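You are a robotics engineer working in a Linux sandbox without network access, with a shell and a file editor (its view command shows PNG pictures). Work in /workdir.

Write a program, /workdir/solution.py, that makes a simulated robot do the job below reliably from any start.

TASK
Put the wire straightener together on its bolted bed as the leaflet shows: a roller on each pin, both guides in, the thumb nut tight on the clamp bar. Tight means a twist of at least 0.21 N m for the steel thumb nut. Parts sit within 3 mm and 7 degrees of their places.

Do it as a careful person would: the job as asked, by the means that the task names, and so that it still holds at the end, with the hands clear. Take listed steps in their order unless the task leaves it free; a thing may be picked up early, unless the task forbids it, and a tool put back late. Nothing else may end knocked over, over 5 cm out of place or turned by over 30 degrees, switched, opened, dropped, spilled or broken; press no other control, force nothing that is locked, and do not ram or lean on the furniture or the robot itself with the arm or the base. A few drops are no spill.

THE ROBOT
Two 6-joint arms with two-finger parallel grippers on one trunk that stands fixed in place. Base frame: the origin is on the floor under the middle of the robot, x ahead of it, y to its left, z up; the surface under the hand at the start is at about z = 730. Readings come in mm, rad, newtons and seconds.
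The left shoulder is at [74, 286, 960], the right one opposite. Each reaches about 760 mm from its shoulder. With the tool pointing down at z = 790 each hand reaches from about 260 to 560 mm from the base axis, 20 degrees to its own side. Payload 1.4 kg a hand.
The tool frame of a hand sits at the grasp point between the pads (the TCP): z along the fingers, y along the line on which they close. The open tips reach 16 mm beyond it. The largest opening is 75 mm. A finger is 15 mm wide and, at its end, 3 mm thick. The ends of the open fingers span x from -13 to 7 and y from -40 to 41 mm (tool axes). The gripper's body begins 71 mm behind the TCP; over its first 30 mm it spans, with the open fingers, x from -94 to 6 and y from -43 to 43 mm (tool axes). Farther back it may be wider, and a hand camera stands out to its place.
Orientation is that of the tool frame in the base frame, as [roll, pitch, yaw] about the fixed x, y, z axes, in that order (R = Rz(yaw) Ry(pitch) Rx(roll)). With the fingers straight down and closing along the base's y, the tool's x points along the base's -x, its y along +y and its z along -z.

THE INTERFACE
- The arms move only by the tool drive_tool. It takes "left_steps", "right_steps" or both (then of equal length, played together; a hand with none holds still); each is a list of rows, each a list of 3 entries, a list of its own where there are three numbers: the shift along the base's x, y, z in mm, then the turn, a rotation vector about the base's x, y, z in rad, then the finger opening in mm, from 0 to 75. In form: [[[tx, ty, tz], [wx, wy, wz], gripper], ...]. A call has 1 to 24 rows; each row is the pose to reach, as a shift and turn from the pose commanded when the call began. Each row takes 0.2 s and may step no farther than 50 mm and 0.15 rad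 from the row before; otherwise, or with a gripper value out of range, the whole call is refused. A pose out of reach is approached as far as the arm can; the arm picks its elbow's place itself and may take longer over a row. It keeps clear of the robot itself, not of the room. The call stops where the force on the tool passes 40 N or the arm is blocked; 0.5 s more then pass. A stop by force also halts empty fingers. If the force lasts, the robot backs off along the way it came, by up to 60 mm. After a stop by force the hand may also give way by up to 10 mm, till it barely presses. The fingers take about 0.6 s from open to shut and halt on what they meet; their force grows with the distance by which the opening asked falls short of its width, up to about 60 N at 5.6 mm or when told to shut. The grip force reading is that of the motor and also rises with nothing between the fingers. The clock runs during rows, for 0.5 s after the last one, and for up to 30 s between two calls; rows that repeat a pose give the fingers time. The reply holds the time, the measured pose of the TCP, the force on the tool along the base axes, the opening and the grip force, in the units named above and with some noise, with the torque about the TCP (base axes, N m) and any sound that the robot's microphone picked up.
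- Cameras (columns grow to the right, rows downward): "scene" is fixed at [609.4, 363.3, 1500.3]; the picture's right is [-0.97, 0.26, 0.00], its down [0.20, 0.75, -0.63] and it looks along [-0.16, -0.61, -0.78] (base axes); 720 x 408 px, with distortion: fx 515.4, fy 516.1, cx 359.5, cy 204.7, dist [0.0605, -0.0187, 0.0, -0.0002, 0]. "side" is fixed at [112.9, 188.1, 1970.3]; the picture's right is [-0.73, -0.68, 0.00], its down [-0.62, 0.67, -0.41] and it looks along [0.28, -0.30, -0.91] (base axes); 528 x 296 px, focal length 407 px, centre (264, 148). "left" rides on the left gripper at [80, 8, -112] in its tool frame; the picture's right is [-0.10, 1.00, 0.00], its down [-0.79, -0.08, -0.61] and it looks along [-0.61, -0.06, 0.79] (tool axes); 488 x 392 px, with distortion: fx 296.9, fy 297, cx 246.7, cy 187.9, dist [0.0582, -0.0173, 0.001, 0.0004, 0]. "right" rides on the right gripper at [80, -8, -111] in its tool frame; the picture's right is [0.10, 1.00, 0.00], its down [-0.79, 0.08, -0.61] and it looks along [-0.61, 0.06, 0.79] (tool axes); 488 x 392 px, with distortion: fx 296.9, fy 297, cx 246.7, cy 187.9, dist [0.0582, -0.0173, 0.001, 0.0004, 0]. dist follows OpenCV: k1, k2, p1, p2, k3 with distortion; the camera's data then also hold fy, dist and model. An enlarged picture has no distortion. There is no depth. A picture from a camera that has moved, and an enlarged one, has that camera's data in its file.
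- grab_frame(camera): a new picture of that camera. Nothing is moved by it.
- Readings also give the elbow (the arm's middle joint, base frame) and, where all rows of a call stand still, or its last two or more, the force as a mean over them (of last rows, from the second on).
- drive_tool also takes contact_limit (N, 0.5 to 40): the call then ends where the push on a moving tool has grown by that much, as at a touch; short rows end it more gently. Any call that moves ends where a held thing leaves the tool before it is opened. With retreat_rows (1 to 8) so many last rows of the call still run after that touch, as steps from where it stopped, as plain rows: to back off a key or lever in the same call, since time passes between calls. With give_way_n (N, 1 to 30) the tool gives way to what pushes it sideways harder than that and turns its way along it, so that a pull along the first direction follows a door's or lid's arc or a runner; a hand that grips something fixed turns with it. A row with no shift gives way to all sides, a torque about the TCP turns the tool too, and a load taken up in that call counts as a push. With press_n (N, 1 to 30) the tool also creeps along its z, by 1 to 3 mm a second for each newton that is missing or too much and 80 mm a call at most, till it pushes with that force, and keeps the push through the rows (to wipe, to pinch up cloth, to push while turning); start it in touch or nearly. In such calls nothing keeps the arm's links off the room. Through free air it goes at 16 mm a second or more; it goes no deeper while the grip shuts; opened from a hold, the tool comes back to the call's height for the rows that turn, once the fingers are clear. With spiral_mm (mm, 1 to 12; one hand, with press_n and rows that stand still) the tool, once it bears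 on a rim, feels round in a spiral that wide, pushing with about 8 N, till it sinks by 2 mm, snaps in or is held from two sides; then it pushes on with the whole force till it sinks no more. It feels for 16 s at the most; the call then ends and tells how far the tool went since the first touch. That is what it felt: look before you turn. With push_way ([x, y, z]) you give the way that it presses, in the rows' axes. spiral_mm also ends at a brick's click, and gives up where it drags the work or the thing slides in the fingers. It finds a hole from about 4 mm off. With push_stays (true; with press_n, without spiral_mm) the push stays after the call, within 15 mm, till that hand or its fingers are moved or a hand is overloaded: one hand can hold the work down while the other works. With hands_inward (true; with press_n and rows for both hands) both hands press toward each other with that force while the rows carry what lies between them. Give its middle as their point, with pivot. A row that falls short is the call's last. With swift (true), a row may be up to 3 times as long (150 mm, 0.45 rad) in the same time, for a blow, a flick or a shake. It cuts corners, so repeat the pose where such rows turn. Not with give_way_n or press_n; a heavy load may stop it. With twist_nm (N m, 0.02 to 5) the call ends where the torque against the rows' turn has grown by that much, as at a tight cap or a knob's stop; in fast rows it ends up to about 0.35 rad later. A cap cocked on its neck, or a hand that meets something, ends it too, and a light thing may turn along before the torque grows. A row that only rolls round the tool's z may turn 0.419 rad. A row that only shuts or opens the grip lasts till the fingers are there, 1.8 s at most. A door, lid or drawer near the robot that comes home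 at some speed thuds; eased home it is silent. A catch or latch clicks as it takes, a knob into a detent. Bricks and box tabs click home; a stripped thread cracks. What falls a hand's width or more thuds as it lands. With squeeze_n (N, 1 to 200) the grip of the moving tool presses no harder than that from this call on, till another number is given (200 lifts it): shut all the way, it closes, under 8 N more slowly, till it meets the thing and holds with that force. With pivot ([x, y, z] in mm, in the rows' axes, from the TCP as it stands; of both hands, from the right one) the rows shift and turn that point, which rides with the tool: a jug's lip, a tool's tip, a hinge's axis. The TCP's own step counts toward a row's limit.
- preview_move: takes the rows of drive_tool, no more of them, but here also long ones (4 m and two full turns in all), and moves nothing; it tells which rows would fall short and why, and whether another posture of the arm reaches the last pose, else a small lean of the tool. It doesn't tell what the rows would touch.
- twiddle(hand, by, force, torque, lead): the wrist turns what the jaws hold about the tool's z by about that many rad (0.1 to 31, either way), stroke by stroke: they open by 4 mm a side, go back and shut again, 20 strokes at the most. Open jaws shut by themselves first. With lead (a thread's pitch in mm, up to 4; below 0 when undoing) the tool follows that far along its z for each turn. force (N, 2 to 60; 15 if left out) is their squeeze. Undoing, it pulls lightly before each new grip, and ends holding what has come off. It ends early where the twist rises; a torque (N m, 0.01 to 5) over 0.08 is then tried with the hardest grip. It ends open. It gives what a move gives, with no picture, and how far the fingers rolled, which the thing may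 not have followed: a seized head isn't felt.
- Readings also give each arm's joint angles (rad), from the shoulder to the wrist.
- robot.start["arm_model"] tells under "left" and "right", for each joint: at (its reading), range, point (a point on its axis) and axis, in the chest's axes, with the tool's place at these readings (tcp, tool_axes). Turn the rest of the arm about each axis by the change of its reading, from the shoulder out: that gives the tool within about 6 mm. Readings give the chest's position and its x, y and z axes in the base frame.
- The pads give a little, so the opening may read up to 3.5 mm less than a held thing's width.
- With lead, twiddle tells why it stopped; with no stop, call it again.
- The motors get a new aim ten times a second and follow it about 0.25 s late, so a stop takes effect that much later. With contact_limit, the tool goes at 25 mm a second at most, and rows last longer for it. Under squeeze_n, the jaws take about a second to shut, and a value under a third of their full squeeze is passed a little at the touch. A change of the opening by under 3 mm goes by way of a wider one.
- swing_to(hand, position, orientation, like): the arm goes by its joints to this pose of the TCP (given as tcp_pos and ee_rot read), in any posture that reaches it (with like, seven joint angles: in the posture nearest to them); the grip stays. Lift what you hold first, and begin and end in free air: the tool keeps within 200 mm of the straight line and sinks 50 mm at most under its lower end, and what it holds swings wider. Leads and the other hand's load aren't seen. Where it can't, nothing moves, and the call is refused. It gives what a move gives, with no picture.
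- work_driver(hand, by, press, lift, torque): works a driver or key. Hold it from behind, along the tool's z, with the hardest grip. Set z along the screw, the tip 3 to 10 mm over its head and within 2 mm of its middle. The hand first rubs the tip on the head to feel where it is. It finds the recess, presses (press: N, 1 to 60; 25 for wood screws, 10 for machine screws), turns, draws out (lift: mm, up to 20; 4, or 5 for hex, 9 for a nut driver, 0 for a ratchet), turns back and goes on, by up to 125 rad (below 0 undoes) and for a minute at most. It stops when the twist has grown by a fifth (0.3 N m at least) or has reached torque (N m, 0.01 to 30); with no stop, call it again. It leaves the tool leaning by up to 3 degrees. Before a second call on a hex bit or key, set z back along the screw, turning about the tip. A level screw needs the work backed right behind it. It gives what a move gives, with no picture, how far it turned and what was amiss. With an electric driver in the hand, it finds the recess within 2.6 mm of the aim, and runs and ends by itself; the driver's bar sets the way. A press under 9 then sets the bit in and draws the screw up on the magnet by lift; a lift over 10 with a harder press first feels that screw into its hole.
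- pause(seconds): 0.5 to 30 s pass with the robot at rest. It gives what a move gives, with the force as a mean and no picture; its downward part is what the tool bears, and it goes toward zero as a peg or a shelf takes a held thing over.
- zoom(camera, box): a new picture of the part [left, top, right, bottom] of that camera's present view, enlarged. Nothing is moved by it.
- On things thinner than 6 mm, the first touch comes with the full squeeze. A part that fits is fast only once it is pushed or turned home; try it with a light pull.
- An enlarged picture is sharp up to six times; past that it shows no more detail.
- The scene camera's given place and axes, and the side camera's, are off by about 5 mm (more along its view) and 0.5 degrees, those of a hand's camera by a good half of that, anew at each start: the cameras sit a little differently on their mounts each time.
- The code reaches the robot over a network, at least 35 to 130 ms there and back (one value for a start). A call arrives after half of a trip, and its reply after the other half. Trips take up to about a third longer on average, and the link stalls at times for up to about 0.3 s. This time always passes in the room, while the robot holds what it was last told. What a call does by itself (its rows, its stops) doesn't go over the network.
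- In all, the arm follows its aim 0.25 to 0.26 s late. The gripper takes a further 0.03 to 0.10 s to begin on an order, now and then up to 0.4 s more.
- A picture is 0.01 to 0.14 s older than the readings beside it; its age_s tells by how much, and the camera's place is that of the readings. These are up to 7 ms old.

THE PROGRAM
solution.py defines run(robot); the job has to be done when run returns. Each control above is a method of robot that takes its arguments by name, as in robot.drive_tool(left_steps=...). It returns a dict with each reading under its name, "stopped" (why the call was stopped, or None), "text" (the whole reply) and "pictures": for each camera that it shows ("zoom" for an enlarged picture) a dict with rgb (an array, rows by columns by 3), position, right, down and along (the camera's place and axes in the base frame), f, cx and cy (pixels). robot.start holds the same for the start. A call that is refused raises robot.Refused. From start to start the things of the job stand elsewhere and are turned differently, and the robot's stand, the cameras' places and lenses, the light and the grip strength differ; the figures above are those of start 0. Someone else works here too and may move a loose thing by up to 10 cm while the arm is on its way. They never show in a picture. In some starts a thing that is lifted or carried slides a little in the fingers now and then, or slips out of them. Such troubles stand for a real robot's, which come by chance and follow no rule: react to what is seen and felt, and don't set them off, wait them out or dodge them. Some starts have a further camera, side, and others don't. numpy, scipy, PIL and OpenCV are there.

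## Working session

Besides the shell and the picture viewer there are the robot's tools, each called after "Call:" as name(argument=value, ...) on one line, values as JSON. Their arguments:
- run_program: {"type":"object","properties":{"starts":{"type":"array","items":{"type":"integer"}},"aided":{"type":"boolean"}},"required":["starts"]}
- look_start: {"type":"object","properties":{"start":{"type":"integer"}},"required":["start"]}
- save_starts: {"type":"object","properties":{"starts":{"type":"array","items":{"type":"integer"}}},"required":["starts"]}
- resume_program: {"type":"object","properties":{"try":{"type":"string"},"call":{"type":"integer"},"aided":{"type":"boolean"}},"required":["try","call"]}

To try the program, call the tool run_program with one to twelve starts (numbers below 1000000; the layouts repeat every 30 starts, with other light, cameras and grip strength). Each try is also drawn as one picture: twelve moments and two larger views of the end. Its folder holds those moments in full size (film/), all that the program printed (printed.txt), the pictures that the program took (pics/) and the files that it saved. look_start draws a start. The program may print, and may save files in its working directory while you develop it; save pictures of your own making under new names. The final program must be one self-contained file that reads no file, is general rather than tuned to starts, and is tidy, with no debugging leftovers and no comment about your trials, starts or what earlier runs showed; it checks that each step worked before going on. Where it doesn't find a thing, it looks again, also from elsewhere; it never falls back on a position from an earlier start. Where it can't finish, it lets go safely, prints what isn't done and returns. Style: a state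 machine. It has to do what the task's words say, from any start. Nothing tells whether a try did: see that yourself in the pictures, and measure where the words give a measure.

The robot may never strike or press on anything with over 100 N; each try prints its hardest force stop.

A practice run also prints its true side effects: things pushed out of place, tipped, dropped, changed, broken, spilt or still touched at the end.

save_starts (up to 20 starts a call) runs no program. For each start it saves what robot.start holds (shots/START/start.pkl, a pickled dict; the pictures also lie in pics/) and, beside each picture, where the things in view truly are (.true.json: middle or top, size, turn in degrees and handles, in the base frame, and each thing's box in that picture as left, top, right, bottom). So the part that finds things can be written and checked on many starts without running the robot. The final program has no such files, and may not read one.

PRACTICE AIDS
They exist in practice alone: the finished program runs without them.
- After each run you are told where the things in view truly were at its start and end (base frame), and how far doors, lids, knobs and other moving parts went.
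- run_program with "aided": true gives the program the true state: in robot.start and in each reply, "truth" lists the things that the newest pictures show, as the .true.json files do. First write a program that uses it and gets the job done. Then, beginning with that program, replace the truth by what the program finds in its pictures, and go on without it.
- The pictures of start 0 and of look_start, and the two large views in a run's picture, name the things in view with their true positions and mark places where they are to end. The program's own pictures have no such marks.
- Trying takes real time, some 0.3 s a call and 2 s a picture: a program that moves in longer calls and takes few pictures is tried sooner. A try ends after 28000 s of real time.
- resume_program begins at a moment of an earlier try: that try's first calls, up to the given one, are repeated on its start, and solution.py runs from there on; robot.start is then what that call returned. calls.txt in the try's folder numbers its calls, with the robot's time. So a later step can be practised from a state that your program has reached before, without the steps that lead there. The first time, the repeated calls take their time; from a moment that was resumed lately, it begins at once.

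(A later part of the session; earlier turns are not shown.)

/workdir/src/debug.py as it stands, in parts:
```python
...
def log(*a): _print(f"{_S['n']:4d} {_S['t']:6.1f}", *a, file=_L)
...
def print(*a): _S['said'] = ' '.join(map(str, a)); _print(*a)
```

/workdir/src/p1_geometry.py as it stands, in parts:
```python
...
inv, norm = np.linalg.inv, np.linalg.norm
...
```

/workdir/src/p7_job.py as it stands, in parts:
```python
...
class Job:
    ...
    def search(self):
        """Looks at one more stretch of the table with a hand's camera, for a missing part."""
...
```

```bash
cd /workdir && grep -n "SETBACK\|PLAN\|STOPPED\|TEXT\|leads\|CONFIRMED" runs/027_start9/log.txt | cut -c1-200; grep -c DEPTH runs/027_start9/log.txt; grep DEPTH runs/027_start9/log.txt | awk '{print $4,$6}' | tr '\n' ';'
```

```text
29:  34   55.8   leads missing
32:  34   55.8   PLAN slide block left cost 4.1 width 44 pick (-233.0 -21.5 27.5 yaw -24 lean 10.0) place (2.9 -0.1 45.5 yaw 90 lean 10.0) seat
93:  87  154.4   PLAN clamp bar left cost 7.4 width 50 pick (-108.8 -337.7 18.9 yaw 142 lean 50.0) place (38.0 6.8 46.9 yaw 90 lean 50.0) seat
130: 115  193.1   PLAN thumb nut left cost 0.2 width 29 pick (-112.2 96.6 21.0 yaw 80 lean 10.0) place (38.1 -0.1 72.0 yaw 130 lean 10.0) seat
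239: 250  507.6   PLAN thumb nut left cost 0.0 width 30 pick (39.9 -2.2 59.3 yaw 132 lean 5.0) place (39.9 -2.2 59.3 yaw 132 lean 5.0) seat
241: 250  507.6   PLAN pin left cost 0.1 width 10 pick (-142.7 -171.7 56.5 yaw 100 lean 10.0) place (-7.0 25.9 57.0 yaw 139 lean 10.0) seat
295: 290  563.1   PLAN pin left cost 0.1 width 10 pick (-104.7 -170.7 56.5 yaw 100 lean 10.0) place (-7.4 -25.7 57.0 yaw 119 lean 9.8) seat
389: 362  653.7   PLAN pin left cost 0.1 width 10 pick (-66.8 -169.8 56.6 yaw 100 lean 10.0) place (-36.4 -0.2 57.0 yaw 119 lean 9.9) seat
440: 402  706.7   PLAN pin left cost 0.1 width 10 pick (-29.0 -167.9 56.9 yaw 110 lean 15.0) place (-36.8 -51.4 57.3 yaw 119 lean 14.8) seat
492: 443  757.3   PLAN pin left cost 0.1 width 10 pick (8.9 -167.1 56.9 yaw 110 lean 15.0) place (-37.0 52.7 57.2 yaw 129 lean 15.0) seat
534: 475  797.2   PLAN roller left cost 0.1 width 32 pick (-259.2 -110.6 20.3 yaw 80 lean 10.0) place (-7.4 26.4 60.5 yaw 130 lean 10.0) seat
567: 498  830.0   PLAN roller left cost 0.4 width 32 pick (-87.2 -234.5 21.7 yaw 100 lean 20.0) place (-8.6 -24.2 60.9 yaw 131 lean 19.9) seat
603: 524  864.8   PLAN roller left cost 0.7 width 32 pick (-156.3 -254.8 20.8 yaw 90 lean 25.0) place (-36.9 2.6 60.9 yaw 100 lean 25.0) seat
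637: 548  895.5   PLAN roller right cost 3.0 width 32 pick (-36.6 -354.9 19.5 yaw 160 lean 45.0) place (-42.4 -53.0 59.7 yaw -170 lean 45.0) seat
683: 582  944.4   PLAN roller left cost 6.2 width 32 pick (64.3 -306.7 19.0 yaw 90 lean 50.0) place (-37.7 58.7 59.1 yaw 100 lean 50.0) seat
686: 585  956.8   STOPPED stopped in row 20 (left hand): the force on the tool passed its limit at 40 N (the readings are from after the stop); the commanded pose is now the measured one
687: 585  956.8   SETBACK Setback in APPROACH: stopped in row 20 (left hand): the force on the tool passed its limit at 40 N (the readings are from after the stop); the commanded pose is now the measu
696: 598  967.3   leads rol 65,-313,7 0.80; rol~ 152,79,16 0.70; rol~ 127,-100,16 0.62; missing roller
705: 604  996.1   CONFIRMED
712: 608 1005.5   CONFIRMED
719: 612 1016.1   CONFIRMED
723: 614 1020.9   leads rol 64,-316,7 0.74; missing roller
732: 618 1031.0   CONFIRMED
736: 620 1037.3   leads rol 64,-316,7 0.74; missing roller
743: 624 1047.6   CONFIRMED
747: 626 1051.2   leads rol 65,-317,7 0.69; missing roller
758: 630 1061.8   CONFIRMED
763: 634 1078.6   leads rol 47,-307,6 0.68; missing roller
771: 640 1097.2   CONFIRMED
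775: 642 1101.9   leads missing roller
779: 644 1108.2   leads missing roller
783: 646 1113.8   leads missing roller
787: 648 1121.5   leads missing roller
790: 649 1126.0   TEXT left hand out of reach, approached as far as the arm can: row 7 (row 7: the arm would meet the robot's body; short by 28.0 mm and 0.035 rad)
791: 649 1126.0   SETBACK Setback in SEARCH: the left arm falls short
792: 649 1126.0   leads missing roller
800: 662 1134.2   leads rol 65,-313,7 0.80; rol~ 152,78,16 0.71; rol~ 127,-100,16 0.61; missing roller
809: 668 1167.1   CONFIRMED
816: 672 1176.4   CONFIRMED
823: 676 1187.3   CONFIRMED
827: 678 1191.8   leads missing roller
831: 680 1198.3   leads missing roller
835: 682 1204.6   leads rol 64,-313,6 0.69; missing roller
846: 686 1216.0   CONFIRMED
850: 688 1225.0   leads missing roller
854: 690 1232.1   leads missing roller
858: 692 1239.9   leads missing roller
862: 694 1247.4   leads rol 65,-316,7 0.75; missing roller
869: 698 1257.0   CONFIRMED
872: 699 1262.0   TEXT left hand out of reach, approached as far as the arm can: row 17 (row 17: the arm would meet the robot's body; short by 10.0 mm and 0.0 rad)
873: 699 1262.0   SETBACK Setback in SEARCH: the left arm falls short
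874: 699 1262.0   leads missing roller
882: 712 1270.3   leads rol 65,-313,7 0.80; rol~ 152,77,16 0.71; rol~ 181,-29,16 0.61; missing roller
891: 718 1302.8   CONFIRMED
898: 722 1312.0   CONFIRMED
905: 726 1322.3   CONFIRMED
909: 728 1326.9   leads missing roller
913: 730 1333.5   leads missing roller
917: 732 1339.1   leads rol 65,-313,6 0.69; missing roller
928: 736 1350.8   CONFIRMED
932: 738 1360.9   leads rol~ -248,105,16 0.57; missing roller
939: 742 1372.8   CONFIRMED
943: 744 1376.8   leads missing roller
947: 746 1385.4   leads missing roller
951: 748 1393.6   leads rol 64,-315,6 0.75; missing roller
958: 752 1404.0   CONFIRMED
961: 753 1409.2   TEXT left hand out of reach, approached as far as the arm can: row 17 (row 17: the arm would meet the robot's body; short by 27.0 mm and 0.0 rad)
962: 753 1409.2   SETBACK Setback in SEARCH: the left arm falls short
963: 753 1409.2   leads missing roller
971: 766 1417.5   leads rol 64,-313,7 0.80; rol~ 183,71,16 0.71; rol~ 151,-114,16 0.66; missing roller
980: 772 1449.3   CONFIRMED
987: 776 1458.4   CONFIRMED
994: 780 1469.0   CONFIRMED
998: 782 1473.4   leads missing roller
1002: 784 1480.0   leads missing roller
1006: 786 1486.2   leads rol 64,-314,6 0.70; missing roller
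1017: 790 1497.3   CONFIRMED
1021: 792 1507.2   leads rol~ -232,117,16 0.64; missing roller
1028: 796 1519.5   CONFIRMED
1032: 798 1523.5   leads missing roller
1036: 800 1531.8   leads rol~ 198,350,16 0.50; missing roller
1043: 804 1542.6   CONFIRMED
1047: 807 1551.0   leads rol 65,-317,7 0.73; missing roller
1054: 811 1561.7   CONFIRMED
1057: 812 1566.7   TEXT left hand out of reach, approached as far as the arm can: row 16 (row 16: the arm would meet the robot's body; short by 26.0 mm and 0.0 rad)
1058: 812 1566.7   SETBACK Setback in SEARCH: the left arm falls short
1059: 812 1566.7   leads missing roller
1067: 825 1575.0   leads rol 65,-313,7 0.80; rol~ 184,66,16 0.73; rol~ 151,-120,16 0.67; missing roller
1076: 831 1607.5   CONFIRMED
1083: 835 1616.7   CONFIRMED
1090: 839 1627.5   CONFIRMED
1094: 841 1632.3   leads missing roller
1098: 843 1638.4   leads missing roller
1102: 845 1643.9   leads rol 64,-313,6 0.67; missing roller
1113: 849 1654.7   CONFIRMED
1117: 851 1664.2   leads rol~ -244,102,16 0.56; missing roller
1124: 855 1675.9   CONFIRMED
1128: 857 1679.3   leads missing roller
1132: 859 1687.5   leads missing roller
1136: 861 1695.4   leads rol 64,-316,7 0.72; missing roller
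1143: 865 1706.2   CONFIRMED
30
block 0;block 1;bar 0;bar 0;bar 0;nut 0;nut 1;pin 0;pin 1;pin 2;pin 0;pin 1;pin 2;pin 3;pin 4;pin 5;pin 6;pin 0;pin 1;pin 2;pin 0;pin 1;pin 2;pin 0;pin 1;roller 0;roller 0;roller 0;roller 0;roller 1;
```

```bash
cd /workdir && sed -n 546,600p runs/027_start6/log.txt | cut -c1-200; echo ....; sed -n 760,792p runs/027_start6/log.txt | cut -c1-220
```

```text
 466  818.4   PLAN roller right cost 0.7 width 32 pick (-263.5 -344.6 20.8 yaw 150 lean 25.0) place (-38.8 -1.3 60.9 yaw -150 lean 25.0) seat
 466  818.4 APPROACH cpu 46
 467  824.1   travel r (-290.4 -329.1 87.4 yaw 150 lean 25.0) miss [-3.1 0.4 -2.2 | -0.0 -0.1 -0.0] F [ 1.4 -0.9  0.1] gap 40.0
 468  824.1   locate roller pic 469 score 0.69 [-1.4 -3.3 -0.7 | -0.1 0.1 -0.1] (-262.6 -349.2 6.2 yaw -0 lean 0.1)
 468  824.1    truth [-275.8 -343.6    7. ] yaw -101 tilt 0
 468  824.1 GRASP cpu 46
 469  825.6   TEXT right hand out of reach, approached as far as the arm can: row 3 (row 3: the arm would meet the robot's body; short by 11.0 mm and 0.0 rad)
 469  825.6   SETBACK Setback in GRASP: the right arm falls short truth [-275.8 -343.6    7. ] yaw -101 tilt 0
 469  825.6 RECOVER cpu 46
 470  826.6   fingers 39.728686817704556 -> 40.0 0.1 N, hand moved [1.3 -0.3 0.2 | -0.0 -0.2 0.0]
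 471  827.7   glide r (-279.3 -337.2 72.6 yaw 150 lean 25.1) miss [4.8 -1.4 1.7 | -0.2 -0.9 0.1] F [ 0.9  0.5 -1.6] gap 40.0
 472  829.1   glide r (-279.3 -337.2 87.4 yaw 150 lean 25.1) miss [-0.7 0.6 -0.1 | -0.1 0.2 0.2] F [-0.5 -0.1 -2.4] gap 40.0
 472  829.1 SURVEY cpu 46
 473  832.2   travel r (-324.3 -277.3 265.0 yaw 180 lean 0.0) miss [-2.3 1.4 -1.1 | 0.0 0.1 -0.0] F [ 0.7  0.  -2. ] gap 75.0
 474  836.0   travel l (-319.8 322.7 265.0 yaw 180 lean 0.0) miss [-2.9 -1.6 0.2 | -0.6 0.2 -0.1] F [ 0.   0.8 -1.7] gap 74.9
 482  836.0   leads rol -261,-346,7 0.74; rol~ -49,-0,27 0.50; rol~ -49,-55,28 0.49; missing roller
 482  836.0   things rac -65,-202,13 0.75; ree -130,314,9 0.74; ree -29,313,10 0.70; rol 115,-86,7 0.81; rol 107,-232,7 0.79; gui 127,34,18 0.77; gui -141,26,18 0.67;
 482  836.0 CHOOSE cpu 70
 482  836.0 CONFIRM cpu 70
 483  864.3   travel l (-418.5 496.7 265.0 yaw -120 lean 0.0) miss [1.0 4.7 1.1 | 0.6 0.4 0.0] F [ 0.8 -1.7 -1.2] gap 74.9
 484  867.9   travel r (-284.4 -297.2 116.5 yaw 130 lean 5.0) miss [1.3 -1.7 -1.3 | 0.2 -0.2 0.4] F [0.5 0.8 0.5] gap 75.0
 486  872.2   travel r (-295.0 -341.3 116.5 yaw -160 lean 5.0) miss [-0.5 -0.6 0.9 | -0.1 0.6 -0.2] F [0.5 0.2 0.5] gap 75.0
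 487  872.2   BOTH roller z 7 axis z 1.00 x 0 -> 0.73 (-263.2 -348.2 6.4 yaw -0 lean 0.1)
 487  872.2   BOTH roller z 16 axis z 0.00 x 0 -> 0.11 (-267.2 -350.5 15.6 yaw 52 lean 90.0)
 487  872.2   CONFIRMED rol -263,-348,6 0.73;truth [-275.8 -343.6    7. ] yaw -101 tilt 0
 487  872.2 CHOOSE cpu 71
 487  872.2   PLAN roller right cost 1.1 width 32 pick (-264.5 -345.9 20.4 yaw 120 lean 25.0) place (-39.1 -0.0 60.9 yaw -180 lean 25.0) seat
 487  872.2 APPROACH cpu 72
 488  878.7   travel r (-280.2 -318.9 87.4 yaw 120 lean 25.0) miss [0.1 1.7 0.8 | 0.3 -0.9 0.5] F [ 2.  -0.1 -0.1] gap 40.0
 489  878.7   locate roller pic 490 score 0.71 [1.0 -0.1 0.5 | -0.1 0.0 0.0] (-262.2 -348.3 7.0 yaw -0 lean 0.1)
 489  878.7    truth [-275.8 -343.6    7. ] yaw -101 tilt 0
 489  878.7 GRASP cpu 72
 490  881.0   glide r (-263.5 -346.0 37.4 yaw 120 lean 25.0) miss [1.4 0.6 -0.3 | 0.0 -0.0 -0.1] F [-2.4  0.6  1.2] gap 40.0
 491  881.0   locate roller pic 492 score 0.72 [-0.4 -0.1 -0.6 | -0.1 0.1 -1.0] (-262.6 -348.3 6.4 yaw -1 lean 0.3)
 492  882.4   glide r (-263.8 -346.0 32.8 yaw 119 lean 25.1) miss [-0.3 1.3 -0.8 | 0.1 0.2 0.1] F [ 0.3 -0.1  1.4] gap 40.0
 493  884.1   glide r (-263.8 -345.9 20.3 yaw 119 lean 25.4) miss [0.1 0.2 -0.2 | 0.1 0.0 -0.1] F [-0.6  0.4  1.6] gap 40.0
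 494  885.3   fingers 0 -> 30.7 52.7 N, hand moved [0.3 -0.0 -0.1 | 0.0 -0.0 0.1]
 495  887.2   glide r (-263.8 -346.0 90.8 yaw 119 lean 25.1) miss [1.3 -1.2 1.2 | -0.2 -0.2 -0.0] F [-0.6 -0.3 -2.1] gap 30.5
 495  887.2 CARRY cpu 72
 496  891.5   STOPPED stopped in row 19 (right hand): the held thing left the tool; the commanded pose is now the measured one
 496  891.5   SETBACK Setback in CARRY: stopped in row 19 (right hand): the held thing left the tool; the commanded pose is now the measured one truth [-19.4 -26.5  33. ] yaw 76 tilt 0
 496  891.5 RECOVER cpu 72
 497  893.2   fingers 6.0 -> 5.8 0.1 N, hand moved [-0.2 -0.1 -0.7 | -0.1 0.1 -0.0]
 498  894.2   glide r (-42.7 -8.2 96.8 yaw 180 lean 24.5) miss [2.2 1.4 2.5 | 0.4 -0.6 -0.0] F [ 0.3  0.8 -1.2] gap 5.8
 499  895.5   glide r (-42.7 -8.2 96.8 yaw 180 lean 24.5) miss [-0.9 -0.5 2.0 | -0.1 0.2 0.1] F [-4.3 -2.3  0.3] gap 5.8
 499  895.5 SURVEY cpu 72
 500  900.1   travel r (-324.3 -277.3 265.0 yaw 180 lean 0.0) miss [-0.3 -2.1 0.4 | -0.2 0.4 -0.5] F [-0.1  0.3 -0.3] gap 74.6
 501  904.0   travel l (-319.8 322.7 265.0 yaw 180 lean 0.0) miss [-4.6 -1.1 0.0 | -0.6 0.7 0.4] F [0.5 0.7 0.8] gap 74.9
 509  904.0   leads rol -31,-138,7 0.76; rol~ -30,-107,39 0.64; rol~ -49,-1,26 0.51; missing roller
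 509  904.0   things rac -65,-202,13 0.75; ree -130,314,9 0.74; ree -29,313,10 0.70; rol 115,-86,7 0.81; rol 107,-232,7 0.79; gui 127,34,18 0.77; gui -141,26,18 0.67;
 509  904.0 CHOOSE cpu 93
 509  904.0 CONFIRM cpu 93
 510  930.0   travel l (-418.5 496.7 265.0 yaw -120 lean 0.0) miss [1.6 2.4 0.2 | 0.7 0.3 0.1] F [-0.6 -2.  -1.2] gap 74.9
 511  934.0   travel r (-64.5 -126.4 116.5 yaw 161 lean 5.0) miss [-1.2 1.9 1.8 | 0.5 -0.5 0.3] F [-1.5 -0.1  0.6] gap 74.6
 513  938.4   travel r (-53.4 -166.1 116.5 yaw -129 lean 5.0) miss [2.2 1.0 1.0 | -0.5 0.3 -0.4] F [-0.3  0.2  0.1] gap 74.6
....
 624 1076.3   PLAN guide left cost 15.5 width 16 pick (120.8 38.5 36.6 yaw 141 lean 55.0) place (-145.3 5.3 36.7 yaw 135 lean 55.0) STOPOVER
 624 1076.3 APPROACH cpu 103
 625 1081.9   travel r (-331.5 -329.0 265.0 yaw 165 lean 0.0) miss [-1.6 -0.3 -0.2 | -0.2 0.1 -0.2] F [2.2 0.5 0.4] gap 75.2
 627 1090.0   travel l (67.6 82.2 84.8 yaw 141 lean 55.0) miss [-0.7 1.9 3.4 | 0.0 0.2 -0.1] F [-4.7  0.9  1.6] gap 24.0
 628 1090.0   locate guide pic 629 score 0.74 [1.0 -2.0 -0.6 | 0.1 0.0 -4.1] (127.5 31.7 17.3 yaw -104 lean 0.1)
 628 1090.0    truth [114.   33.5  18. ] yaw 78 tilt 0
 628 1090.0 GRASP cpu 103
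 629 1093.0   glide l (122.1 36.8 56.0 yaw 137 lean 54.9) miss [1.7 -1.5 1.8 | 0.0 -0.4 -0.1] F [-3.1  1.2  0.4] gap 24.0
 630 1093.0   locate guide pic 631 score 0.71 [-0.6 0.1 1.0 | 0.0 0.0 -0.3] (126.9 31.8 18.3 yaw 76 lean 0.1)
 631 1094.4   glide l (121.5 36.7 53.1 yaw 135 lean 54.6) miss [1.9 -0.6 1.1 | -0.1 -0.3 -0.0] F [-3.5  0.4  0.4] gap 24.0
 632 1095.7   glide l (121.5 36.7 53.1 yaw 135 lean 54.6) miss [2.0 -0.9 1.6 | -0.1 -0.2 -0.0] F [-3.5  1.1 -0.3] gap 24.0
 633 1096.9   glide l (121.5 36.7 53.1 yaw 135 lean 54.6) miss [-1.6 0.8 -3.6 | 0.2 0.4 -0.1] F [-0.4  0.2 -1.8] gap 24.0
 634 1098.5   glide l (121.6 36.9 37.1 yaw 136 lean 54.7) miss [1.0 -0.1 4.3 | -0.1 -0.3 0.1] F [-5.3  1.9  1.6] gap 24.0
 635 1099.8   glide l (121.6 36.9 37.1 yaw 136 lean 54.7) miss [-0.3 -0.2 -0.7 | -0.2 -0.3 -0.0] F [ 2.6 -1.4  0. ] gap 24.0
 636 1101.0   fingers 0 -> 9.3 53.1 N, hand moved [0.2 -0.2 0.4 | -0.0 -0.1 -0.0]
 637 1102.8   glide l (114.3 40.2 105.9 yaw 136 lean 54.9) miss [-2.2 2.1 -6.0 | 0.4 0.4 -0.1] F [ 2.3 -1.  -2.5] gap 9.2
 637 1102.8 CARRY cpu 103
 638 1106.3   travel l (-145.5 5.3 105.8 yaw 134 lean 55.1) miss [-4.5 5.0 0.4 | 0.3 0.5 0.2] F [ 2. -2. -2.] gap 9.2
 638 1106.3 SET_DOWN cpu 103
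 639 1106.3   HOLD guide pic 640 sups 0.37/1 0.79/16 0.67/8 0.57/8 change [-3.0 -0.0 1.8 | 26.1 0.8 18.3] now (-143.2 3.6 88.7 yaw 43 lean 1.6) truth [-155.2    5.5   88. ] yaw 44 tilt 1
 639 1106.3   PLAN guide left cost 3.9 width 10 pick (116.1 34.1 34.7 yaw 168 lean 56.0) place (-148.1 7.6 34.3 yaw 137 lean 56.1) STOPOVER
 639 1106.3 CARRY cpu 104
 640 1108.6   travel l (-148.1 7.6 104.2 yaw 137 lean 56.1) miss [0.0 0.3 0.2 | -0.0 -0.1 -0.3] F [-1.1  0.4  0.8] gap 9.2
 640 1108.6 SET_DOWN cpu 104
 641 1108.6   HOLD guide pic 642 sups 0.75/16 0.69/15 0.65/8 0.76/16 change [1.1 -0.0 0.3 | -0.2 11.4 0.7] now (-140.8 1.2 86.2 yaw 45 lean 11.3) truth [-152.2    3.5   87. ] yaw 45 tilt 1
 641 1108.6   PLAN guide left cost 0.0 width 10 pick (113.3 34.8 33.3 yaw 169 lean 67.4) place (113.3 34.8 33.3 yaw 169 lean 67.4) STOPOVER
 641 1108.6 CARRY cpu 104
 642 1112.4   travel l (113.3 34.8 118.3 yaw 169 lean 67.4) miss [0.3 -1.2 2.2 | -0.5 -0.4 -0.1] F [-4.2  3.2  2. ] gap 9.2
 642 1112.4 SET_DOWN cpu 104
 643 1112.4   HOLD guide pic 644 sups 0.82/17 0.82/16 0.77/15 0.72/16 change [0.7 0.1 -0.7 | 0.1 0.2 0.1] now (126.0 31.3 104.2 yaw 76 lean 0.3) truth [115.   30.5 106. ] yaw 77 tilt 13
 644 1114.6   STOPPED stopped in row 8 (left hand): the force on the tool passed its limit at 46 N (the readings are from after the stop); the commanded pose is now the measured one
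 644 1114.6   SETBACK Setback in SET_DOWN: stopped in row 8 (left hand): the force on the tool passed its limit at 46 N (the readings are from after the stop); the commanded pose is now the measured one truth [113.   30.
 644 1114.6 RECOVER cpu 105
```

```bash
cd /workdir && sed -n 676,735p runs/027_start9/log.txt | cut -c1-200; cat src/rec.py
```

```text
 578  941.9   fingers 37.73622482735527 -> 37.8 0.1 N, hand moved [3.0 0.8 1.9 | 0.1 -0.5 0.1]
 579  943.2   glide r (-41.1 -52.5 73.6 yaw -171 lean 46.1) miss [2.4 1.0 0.7 | 0.1 -0.9 0.0] F [-0.2  1.  -2.7] gap 37.8
 580  944.4   glide r (-41.1 -52.5 86.2 yaw -171 lean 46.1) miss [0.4 -0.2 0.4 | 0.1 -0.1 0.1] F [ 0.1  0.3 -2.7] gap 37.8
 580  944.4 CHECK cpu 75
 581  944.4   camera pic 582 wide False sup 0.72 shown 0.49 [-0.2 0.3 -0.2 | -0.1 0.0 -0.1] sd [0.4 0.5 0.5 | 0.1 0.1 0.1]
 582  944.4   SEAT roller pic 583 sup 0.74 shown 0.91 [-0.2 0.6 0.1 | 0.0 -0.0 -0.0] ev 41 True truth [-41.5 -50.5  33. ] yaw -55 tilt 0
 582  944.4 CHOOSE cpu 76
 582  944.4   PLAN roller left cost 6.2 width 32 pick (64.3 -306.7 19.0 yaw 90 lean 50.0) place (-37.7 58.7 59.1 yaw 100 lean 50.0) seat
 582  944.4 APPROACH cpu 76
 584  952.1   travel r (-544.0 -307.9 265.0 yaw 120 lean 0.0) miss [-1.5 0.5 1.7 | 0.0 0.1 0.0] F [ 2.4 -1.   1.9] gap 74.8
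 585  956.8   STOPPED stopped in row 20 (left hand): the force on the tool passed its limit at 40 N (the readings are from after the stop); the commanded pose is now the measured one
 585  956.8   SETBACK Setback in APPROACH: stopped in row 20 (left hand): the force on the tool passed its limit at 40 N (the readings are from after the stop); the commanded pose is now the measured 
 585  956.8    truth [-11.2 -24.2  33. ] yaw 40 tilt 0
 585  956.8 RECOVER cpu 76
 586  957.8   fingers 39.73006293101548 -> 39.9 0.1 N, hand moved [-0.7 1.5 -0.6 | 0.4 0.1 0.2]
 587  958.9   glide l (157.8 -58.9 145.4 yaw 121 lean 37.2) miss [-2.1 2.7 -0.2 | 0.6 0.4 0.2] F [ 0.1 -0.9 -2.4] gap 39.9
 588  960.1   glide l (157.8 -58.9 145.4 yaw 121 lean 37.2) miss [-0.2 0.5 1.2 | 0.3 0.2 0.0] F [-4.  -1.1  0.5] gap 39.9
 588  960.1 SURVEY cpu 76
 589  965.2   travel l (-28.4 342.8 265.0 yaw -165 lean 0.0) miss [2.2 2.0 -0.2 | 0.3 0.2 0.4] F [ 1.   0.6 -0.4] gap 74.7
 590  967.3   travel r (-502.6 -276.0 265.0 yaw 135 lean 0.0) miss [3.0 -0.4 -1.6 | 0.0 -0.3 0.1] F [ 0.4 -0.2  0.2] gap 74.8
 598  967.3   leads rol 65,-313,7 0.80; rol~ 152,79,16 0.70; rol~ 127,-100,16 0.62; missing roller
 598  967.3   things gui -107,-81,18 0.77; gui 40,-248,18 0.75; rac -67,-170,13 0.77; ree -31,315,10 0.45;
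 598  967.3 CHOOSE cpu 90
 598  967.3 CONFIRM cpu 90
 599  984.8   travel r (-544.0 -307.9 265.0 yaw 120 lean 0.0) miss [-0.7 -0.4 1.5 | -0.1 -0.0 -0.8] F [-2.4  1.6 -1.2] gap 74.8
 601  991.7   travel l (3.6 -147.4 116.5 yaw 80 lean 5.0) miss [-1.2 0.8 3.0 | -0.7 -0.3 0.1] F [0.1 0.2 0.6] gap 74.7
 603  996.1   travel l (-25.0 -161.3 116.5 yaw 150 lean 5.0) miss [-1.9 4.5 -1.8 | 1.6 0.7 -0.1] F [-6.2  1.5 -0.2] gap 74.7
 604  996.1   BOTH roller z 7 axis z 1.00 x 0 -> 0.00 (65.2 -313.5 7.3 yaw 0 lean 0.0)
 604  996.1   BOTH roller z 16 axis z 0.00 x 0 -> 0.01 (45.7 -276.3 16.1 yaw 21 lean 90.0)
 604  996.1   CONFIRMED
 604  996.1 CHOOSE cpu 91
 604  996.1 CONFIRM cpu 91
 605 1001.0   travel l (136.6 111.1 116.5 yaw 115 lean 5.0) miss [-1.1 0.7 0.7 | -0.1 -0.4 0.2] F [ 3.4  1.4 -0.5] gap 74.7
 607 1005.5   travel l (116.3 75.2 116.5 yaw -175 lean 5.0) miss [-0.5 0.6 0.6 | 0.2 0.8 -0.4] F [-2.7 -0.7  1.4] gap 74.7
 608 1005.5   BOTH roller z 7 axis z 1.00 x 0 -> 0.12 (154.7 96.3 6.9 yaw 0 lean 0.0)
 608 1005.5   BOTH roller z 16 axis z 0.00 x 0 -> 0.20 (149.2 81.3 16.0 yaw -98 lean 90.0)
 608 1005.5   CONFIRMED
 608 1005.5 CHOOSE cpu 92
 608 1005.5 CONFIRM cpu 92
 609 1011.6   travel l (122.2 -63.8 116.5 yaw 97 lean 5.0) miss [-0.3 -1.6 2.4 | -0.4 -0.8 0.4] F [-5.6 -0.1  0.3] gap 74.7
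 611 1016.1   travel l (91.6 -91.4 116.5 yaw 167 lean 5.0) miss [-1.2 1.7 -2.1 | 0.8 0.9 -0.4] F [-5.9 -0.4 -0.7] gap 74.7
 612 1016.1   BOTH roller z 7 axis z 1.00 x 0 -> 0.21 (135.0 -118.8 7.0 yaw -0 lean 0.0)
 612 1016.1   BOTH roller z 16 axis z 0.00 x 0 -> 0.16 (122.0 -98.3 15.7 yaw -90 lean 90.0)
 612 1016.1   CONFIRMED
 612 1016.1 CHOOSE cpu 93
 612 1016.1 SEARCH cpu 93
 613 1020.9   travel l (-14.0 -147.9 126.9 yaw 115 lean 5.0) miss [0.5 -0.5 1.7 | -0.5 -0.4 0.4] F [-3.6  0.7 -0.6] gap 74.7
 614 1020.9   leads rol 64,-316,7 0.74; missing roller
 614 1020.9 CHOOSE cpu 96
 614 1020.9 CONFIRM cpu 96
 615 1026.5   travel l (2.4 -148.0 116.5 yaw 80 lean 5.0) miss [-1.5 1.3 2.1 | -0.1 -0.0 0.2] F [-2.5  1.1  0.2] gap 74.7
 617 1031.0   travel l (-26.2 -161.7 116.5 yaw 150 lean 5.0) miss [0.7 0.9 -5.7 | 0.7 0.4 -0.2] F [ 6.3 -3.3 -1. ] gap 74.7
 618 1031.0   BOTH roller z 7 axis z 1.00 x 0 -> 0.00 (67.2 -316.4 7.7 yaw -1 lean 0.1)
 618 1031.0   BOTH roller z 52 axis z 0.00 x 0 -> 0.01 (41.2 -261.7 52.0 yaw 92 lean 89.9)
 618 1031.0   BOTH roller z 16 axis z 0.00 x 0 -> 0.00 (59.2 -305.4 16.1 yaw -12 lean 90.0)
 618 1031.0   BOTH roller z 41 axis z -0.26 x 0 -> 0.00 (27.8 -233.8 41.1 yaw 13 lean 64.7)
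 618 1031.0   CONFIRMED
 618 1031.0 CHOOSE cpu 100
 618 1031.0 SEARCH cpu 100
 619 1037.3   travel l (-36.8 -157.8 126.9 yaw 112 lean 5.0) miss [0.9 -4.7 7.5 | -1.4 -0.5 0.2] F [-2.6  1.8 -1.5] gap 74.7
import sys;sys.path.insert(0,'/workdir/src')
from lib import *
SH={k:v.shape for k,v in list(globals().items()) if isinstance(v,Kind)};SH['BED']=BED
def load(run):
    R=pickle.load(open(f'/workdir/runs/{run}/rec.pkl','rb'))
    return R
def picfile(run,pic):
    calls=[int(l.split()[0])+1 for l in open(f'/workdir/runs/{run}/calls.txt') if 'zoom' in l or 'grab' in l]
    files=sorted([f for f in glob.glob(f'/workdir/runs/{run}/pics/*.png') if '/000_' not in f],key=lambda f:int(os.path.basename(f).split('_')[0]))
    return files[calls.index(pic)]
def view_of(run,r):
    v=View.__new__(View);v.__dict__=dict(r['view']);v.screens=[Solid(*s) for s in v.screens]
    f=picfile(run,r['pic'])
    v.rgb=cv2.imread(f)[:,:,::-1].copy();v.soft=softened(v.rgb);return v
if __name__=='__main__':
    run=sys.argv[1];pics=list(map(int,sys.argv[2].split(',')));R=load(run);ims=[]
    k=float(sys.argv[3]) if len(sys.argv)>3 else 1
    for p in pics:
        rs=[r for r in R if r['pic']==p]
        v=view_of(run,rs[-1]);im=None
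        im=draw(v,[],k,gamma=.8)
        for j,r in enumerate(rs):
            w=view_of(run,r)
            for q in w.outline(SH[r['shape']],r['pose'],250)[1]:cv2.circle(im,tuple((((q+.5)*k-.5)*16).astype(int)),12,[(0,0,255),(255,255,0),(0,255,255)][j%3],-1,cv2.LINE_AA,4)
        im=im[::-1,::-1].copy();cv2.putText(im,str(p),(4,16),0,.5,(0,255,255),1);ims.append(im)
    mosaic(ims,int(sys.argv[4]) if len(sys.argv)>4 else 3)
```

View /workdir/runs/027_start9/film.png

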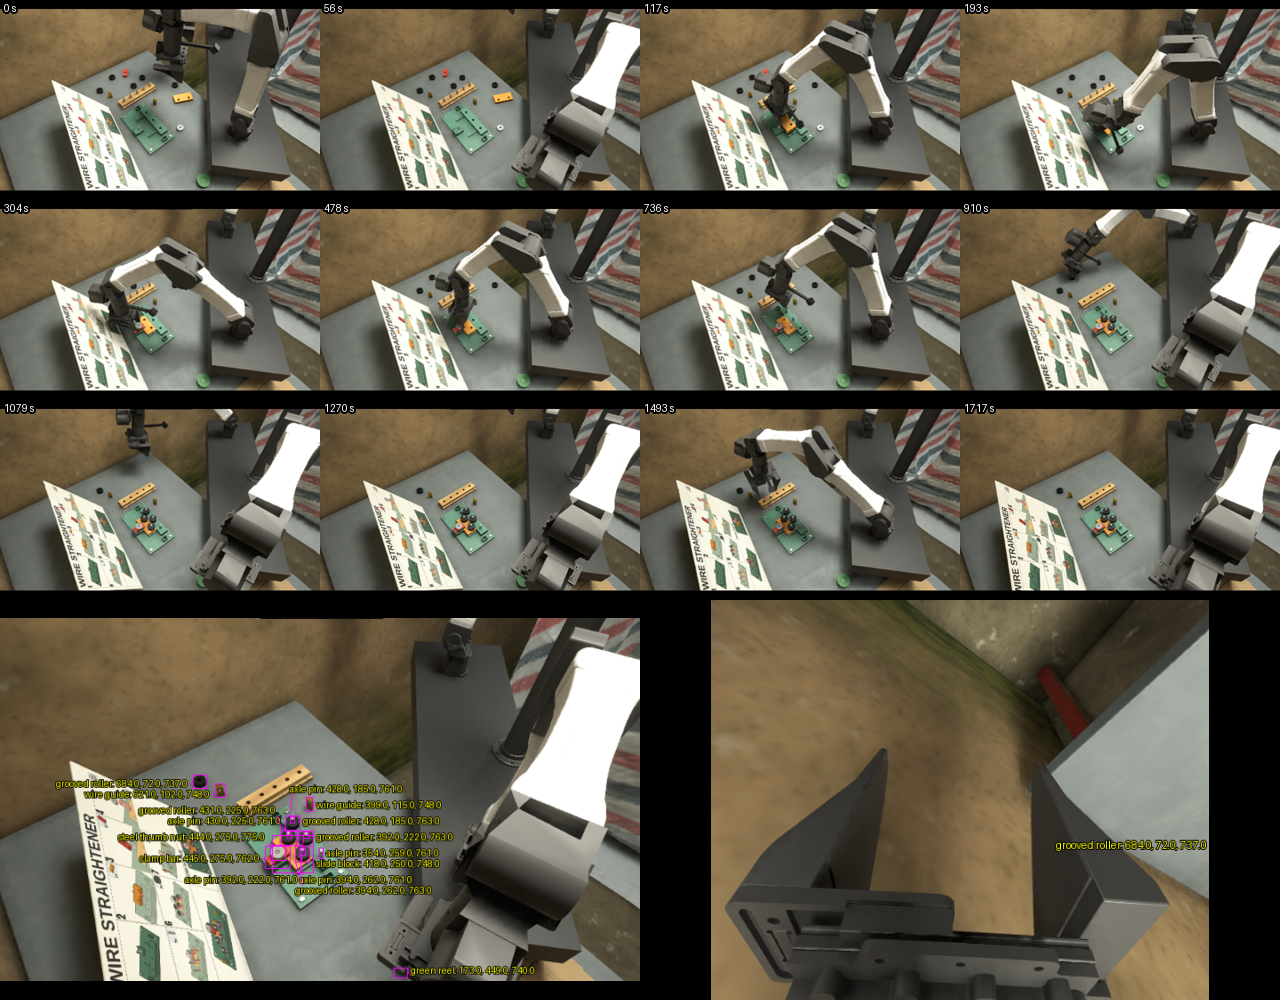

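```bash
cd /workdir && ls runs/027_start3 | head; sed -n 383,392p runs/027_start3/calls.txt | cut -c1-700; ls dev; cat src/lib.py | head -70; cat dev/plan.py | head -50
```

```text
calls.txt
film
film.png
log.txt
pics
printed.txt
rec.pkl
solution.py
383 705.0 s zoom
384 707.1 s drive_tool
385 707.2 s grab_frame
386 708.7 s drive_tool
387 710.0 s drive_tool
388 712.0 s drive_tool
389 712.1 s grab_frame
390 714.0 s drive_tool
391 714.1 s zoom
392 715.6 s drive_tool
ba.pkl
base.py
beds.pkl
cal.pkl
cal7.py
e1.py
e2.py
e3.py
e4.py
e5.py
fallen_plan.py
fit0.py
kin0.py
m1.py
m2.py
m3.py
m4.py
m5.py
m6.py
m7.py
m8.py
m9.py
models.py
pecks.py
plan.py
reach.py
roller.py
show.py
sight.pkl
sight.py
survey.py
"""dev only: load all source parts into one namespace"""
import glob,pickle,json,time,sys,os
for _f in sorted(glob.glob('/workdir/src/p[0-9]*.py')): exec(compile(open(_f).read(),_f,'exec'))
np.set_printoptions(precision=2,suppress=True,linewidth=170)
def mosaic(ims,cols,out='/tmp/a.png',W=None):
    if W: ims=[cv2.resize(i,(W,int(i.shape[0]*W/i.shape[1])),interpolation=cv2.INTER_AREA if W<i.shape[1] else cv2.INTER_CUBIC) for i in ims]
    h=max(i.shape[0] for i in ims);w=max(i.shape[1] for i in ims)
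    rows=(len(ims)+cols-1)//cols;M=np.zeros((rows*h,cols*w,3),'u1')
    for k,i in enumerate(ims): M[k//cols*h:k//cols*h+i.shape[0],k%cols*w:k%cols*w+i.shape[1]]=i
    cv2.imwrite(out,M)
def draw(view,items,k=1,flip=False,gamma=1,text=None):
    im=(255*(view.rgb[:,:,::-1]/255.)**gamma).astype('u1');im=cv2.resize(im,None,fx=k,fy=k,interpolation=cv2.INTER_CUBIC).copy()
    for j,(shape,pose) in enumerate(items):
        for p in view.outline(shape,pose)[1]:cv2.circle(im,tuple((((p+.5)*k-.5)*16).astype(int)),10,[(0,0,255),(255,255,0),(0,255,255),(255,0,255)][j%4],-1,cv2.LINE_AA,4)
    if flip:im=im[::-1,::-1].copy()
    if text is not None:cv2.putText(im,str(text),(4,16),0,.5,(0,0,0),3);cv2.putText(im,str(text),(4,16),0,.5,(0,255,255),1)
    return im
def shot(s): return pickle.load(open(f'/workdir/shots/{s}/start.pkl','rb'))
def truth(s): return json.load(open(f'/workdir/shots/{s}/pics/000_scene.true.json'))['things']
SHOTS=list(range(20))+list(range(30,50))
def readpose(r,h): return pose_of(Rotation.from_euler('xyz',r[h+'_ee_rot']).as_matrix(),r[h+'_tcp_pos'])
def plot(series,cols=3,size=(420,300),out='/tmp/a.png'):
    ims=[]
    for title,groups in series:
        im=np.full((size[1],size[0],3),255,'u1');al=np.vstack([np.c_[x,y] for x,y in groups]);lo,hi=al.min(0),al.max(0)+1e-9
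        P=lambda p:(int(10+(p[0]-lo[0])/(hi[0]-lo[0])*(size[0]-20)),int(size[1]-10-(p[1]-lo[1])/(hi[1]-lo[1])*(size[1]-30)))
        cv2.line(im,P((lo[0],0)),P((hi[0],0)),(200,200,200));cv2.line(im,P((0,lo[1])),P((0,hi[1])),(200,200,200))
        for g,(x,y) in enumerate(groups):
            for p in zip(x,y):cv2.circle(im,P(p),2,[(200,0,0),(0,0,220),(0,150,0),(0,140,200),(180,0,180),(0,0,0)][g%6],-1)
        cv2.putText(im,f'{title} x {lo[0]:.2f}..{hi[0]:.2f} y {lo[1]:.2f}..{hi[1]:.2f}',(4,14),0,.45,(0,0,0),1);ims.append(im)
    mosaic(ims,cols,out)
import sys;sys.path.insert(0,'/workdir/src')
from lib import *
B=pickle.load(open('/workdir/dev/beds.pkl','rb'))
NM={'slide block':BLOCK,'grooved roller':ROLLER,'wire guide':GUIDE,'clamp bar':BAR,'steel thumb nut':NUT,'pin rack':RACK,'axle pin':PIN}
class R:pass
def world(s):
    M=(B[s]+B[s+30])/2;base=inv(shift(M[:2,3],730)@about(Z,yaw_of(M)));r=R();r.start=shot(s);r.Refused=KeyError
    job=Job(r);scene=View(r.start['pictures']['scene']);scene.pose=base@scene.pose;job.room=Room(-317,-429,base,scene)
    for a in job.arms:a.shoulder=base@a.shoulder
    job.loose=[Thing(NM[t['name']],base@shift(t['centre'])@about(Z,t['yaw']*DEG)) for t in truth(s) if t['name'] in NM]
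    job.tight=True;job.lay_out_rests()
    return job
tilt=lambda T:round(np.arctan2(-T[2,0],-T[2,2])/DEG)
def play(job,only=None):
    out=[]
    while job.next_seat:
        seat=job.next_seat
        if only and seat.kind not in only:
            t=next(t for t in job.loose if t.kind is seat.kind);job.loose.remove(t);seat.thing=t;t.pose=seat.pose;seat.checked=True;continue
        t0=time.time()
        try:job.choose()
        except Setback as e:out.append(f'FAIL {seat.kind.name}');t=next(t for t in job.loose if t.kind is seat.kind);job.loose.remove(t);seat.thing=t;t.pose=seat.pose;seat.checked=True;continue
        p=job.plan;n=seat.kind.name.split()[-1][:3]
        if p.seat is seat:
            out.append(f'{n}:{p.arm.side[0]}{tilt(p.thing.pose@p.grip)}>{tilt(p.goal@p.grip)}/{p.cost:.0f}');job.loose.remove(p.thing);seat.thing=p.thing;p.thing.pose=seat.pose;seat.checked=True
        else:
            out.append(f'[{n} {p.arm.side[0]} w{p.width:.0f} {tilt(p.thing.pose@p.grip)}>{tilt(p.goal@p.grip)} {p.thing.at[0]:.0f},{p.thing.at[1]:.0f}->{p.goal[0,3]:.0f},{p.goal[1,3]:.0f}{"" if upright(p.seat.pose) else "~"} /{p.cost:.0f} {time.time()-t0:.0f}s]');p.thing.pose=p.seat.pose
    return out
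if __name__=='__main__':
  for s in map(int,sys.argv[1].split(',')):
    job=world(s);print(s,*play(job,None if len(sys.argv)>2 else (BLOCK,BAR,NUT,GUIDE)),end=" ")
    seat=job.seats[2];job.plan=Plan();keep=job.seats;job.seats=keep[:3];arm,g,lo,hi=job.widest_sweep(seat);print('sweep',arm.side[0],tilt(g),round((hi-lo)/DEG),flush=True)
```

```bash
cd /workdir && python3 - <<'E'
import re,glob,numpy as np
rows=[]
for f in sorted(glob.glob('runs/0[12]*/log.txt')):
    for l in open(f):
        m=re.search(r'HOLD (\w+) pic (\d+) sups (.*) change \[(.*?)\] now \((.*?)\)(.*)',l)
        if m:
            c=np.array([float(x) for x in m[4].replace('|','').split()]);rows.append((f.split('/')[1],m[1],m[2],m[3],c,m[5],m[6]))
print(len(rows))
for k in ('block','bar','nut','pin','roller','guide'):
    C=np.array([r[4] for r in rows if r[1]==k]);print(k,len(C),'median',np.median(C,0).round(1),'mad',(1.48*np.median(abs(C-np.median(C,0)),0)).round(1))
for r in rows:
    if r[0]>='020' and r[0][:3] not in('025','026') and (np.linalg.norm(r[4][:3])>2.6 or np.linalg.norm(r[4][3:])>5):print(r[0],r[1],r[2],r[3],r[4],r[5][-9:],r[6][-18:])
E
```

```text
1002
block 50 median [0.  0.  0.  0.  0.1 0. ] mad [0.1 0.  0.3 0.1 0.3 0.1]
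bar 15 median [ 0.   0.1 -0.4  0.   0.  -0.1] mad [0.3 0.1 0.4 0.1 0.3 0.1]
nut 20 median [ 0.   0.1  0.   0.   0.2 -0. ] mad [0.7 0.1 0.7 0.1 0.3 0.5]
pin 166 median [ 0.2  0.  -0.2  0.   0.1  0. ] mad [0.6 0.1 0.8 0.1 0.6 0.4]
roller 713 median [0. 0. 0. 0. 0. 0.] mad [0.  0.  0.1 0.  0.  0.1]
guide 38 median [0. 0. 0. 0. 0. 0.] mad [0.6 0.1 1.  0.3 0.7 0.4]
020_start0 roller 640 0.76/27 0.76/26 0.26/-7 0.35/2 [ 2.   0.4  2.1 -0.2 -0.9 -0.3]  lean 1.0 . ] yaw 164 tilt 2
020_start12 pin 388 0.37/1 0.47/5 0.46/4 0.24/-5 [ 1.7  0.1  8.2  0.7 15.9 -2.4] lean 16.1 . ] yaw -61 tilt 3
020_start12 pin 392 0.54/7 0.55/7 0.54/7 0.58/9 [-2.8  0.4  3.3 -0.4 -4.3  0.6]  lean 3.9  ] yaw -63 tilt 12
020_start12 roller 995 0.70/26 0.70/25 0.39/1 0.70/26 [ 1.4  0.   3.8 -0.3 -1.7  0.7]  lean 1.8 . ] yaw -21 tilt 3
020_start2 pin 324 0.70/9 0.47/1 0.36/-1 0.34/-3 [ 1.6  0.  -2.6 -0.4 -0.4  1. ]  lean 0.7 . ] yaw -77 tilt 1
020_start5 pin 625 0.60/9 0.55/7 0.44/2 0.35/-3 [ 1.   0.1 -2.4  0.  -0.5 -0.2]  lean 0.7 . ] yaw -42 tilt 0
020_start5 roller 1815 0.72/24 0.21/-7 0.29/-4 0.32/-5 [-2.9  0.1  0.9 -0.   0.4  0. ]  lean 0.5 . ] yaw -29 tilt 1
022_start1 guide 636 0.80/15 0.79/15 0.56/5 0.57/8 [ 1.2  0.3 -3.1 -1.  -2.1 -1.3]  lean 2.7 9. ] yaw 89 tilt 1
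022_start5 pin 297 0.63/9 0.57/8 0.41/-2 0.46/3 [ 1.   0.1 -2.4 -0.1 -0.1  0.3]  lean 0.3 . ] yaw -40 tilt 0
022_start5 guide 511 0.77/13 0.44/1 0.78/13 0.56/4 [-2.   0.1  2.8  0.6 -0.3  0. ]  lean 0.2 . ] yaw -89 tilt 0
027_start3 pin 332 0.49/4 0.30/-4 0.44/0 0.25/-2 [-1.5  0.4  2.5  0.9  2.7 -1.5]  lean 3.2 . ] yaw -73 tilt 1
027_start6 guide 640 0.37/1 0.79/16 0.67/8 0.57/8 [-3.  -0.   1.8 26.1  0.8 18.3]  lean 1.6 8. ] yaw 44 tilt 1
027_start6 guide 642 0.75/16 0.69/15 0.65/8 0.76/16 [ 1.1 -0.   0.3 -0.2 11.4  0.7] lean 11.3 7. ] yaw 45 tilt 1
```

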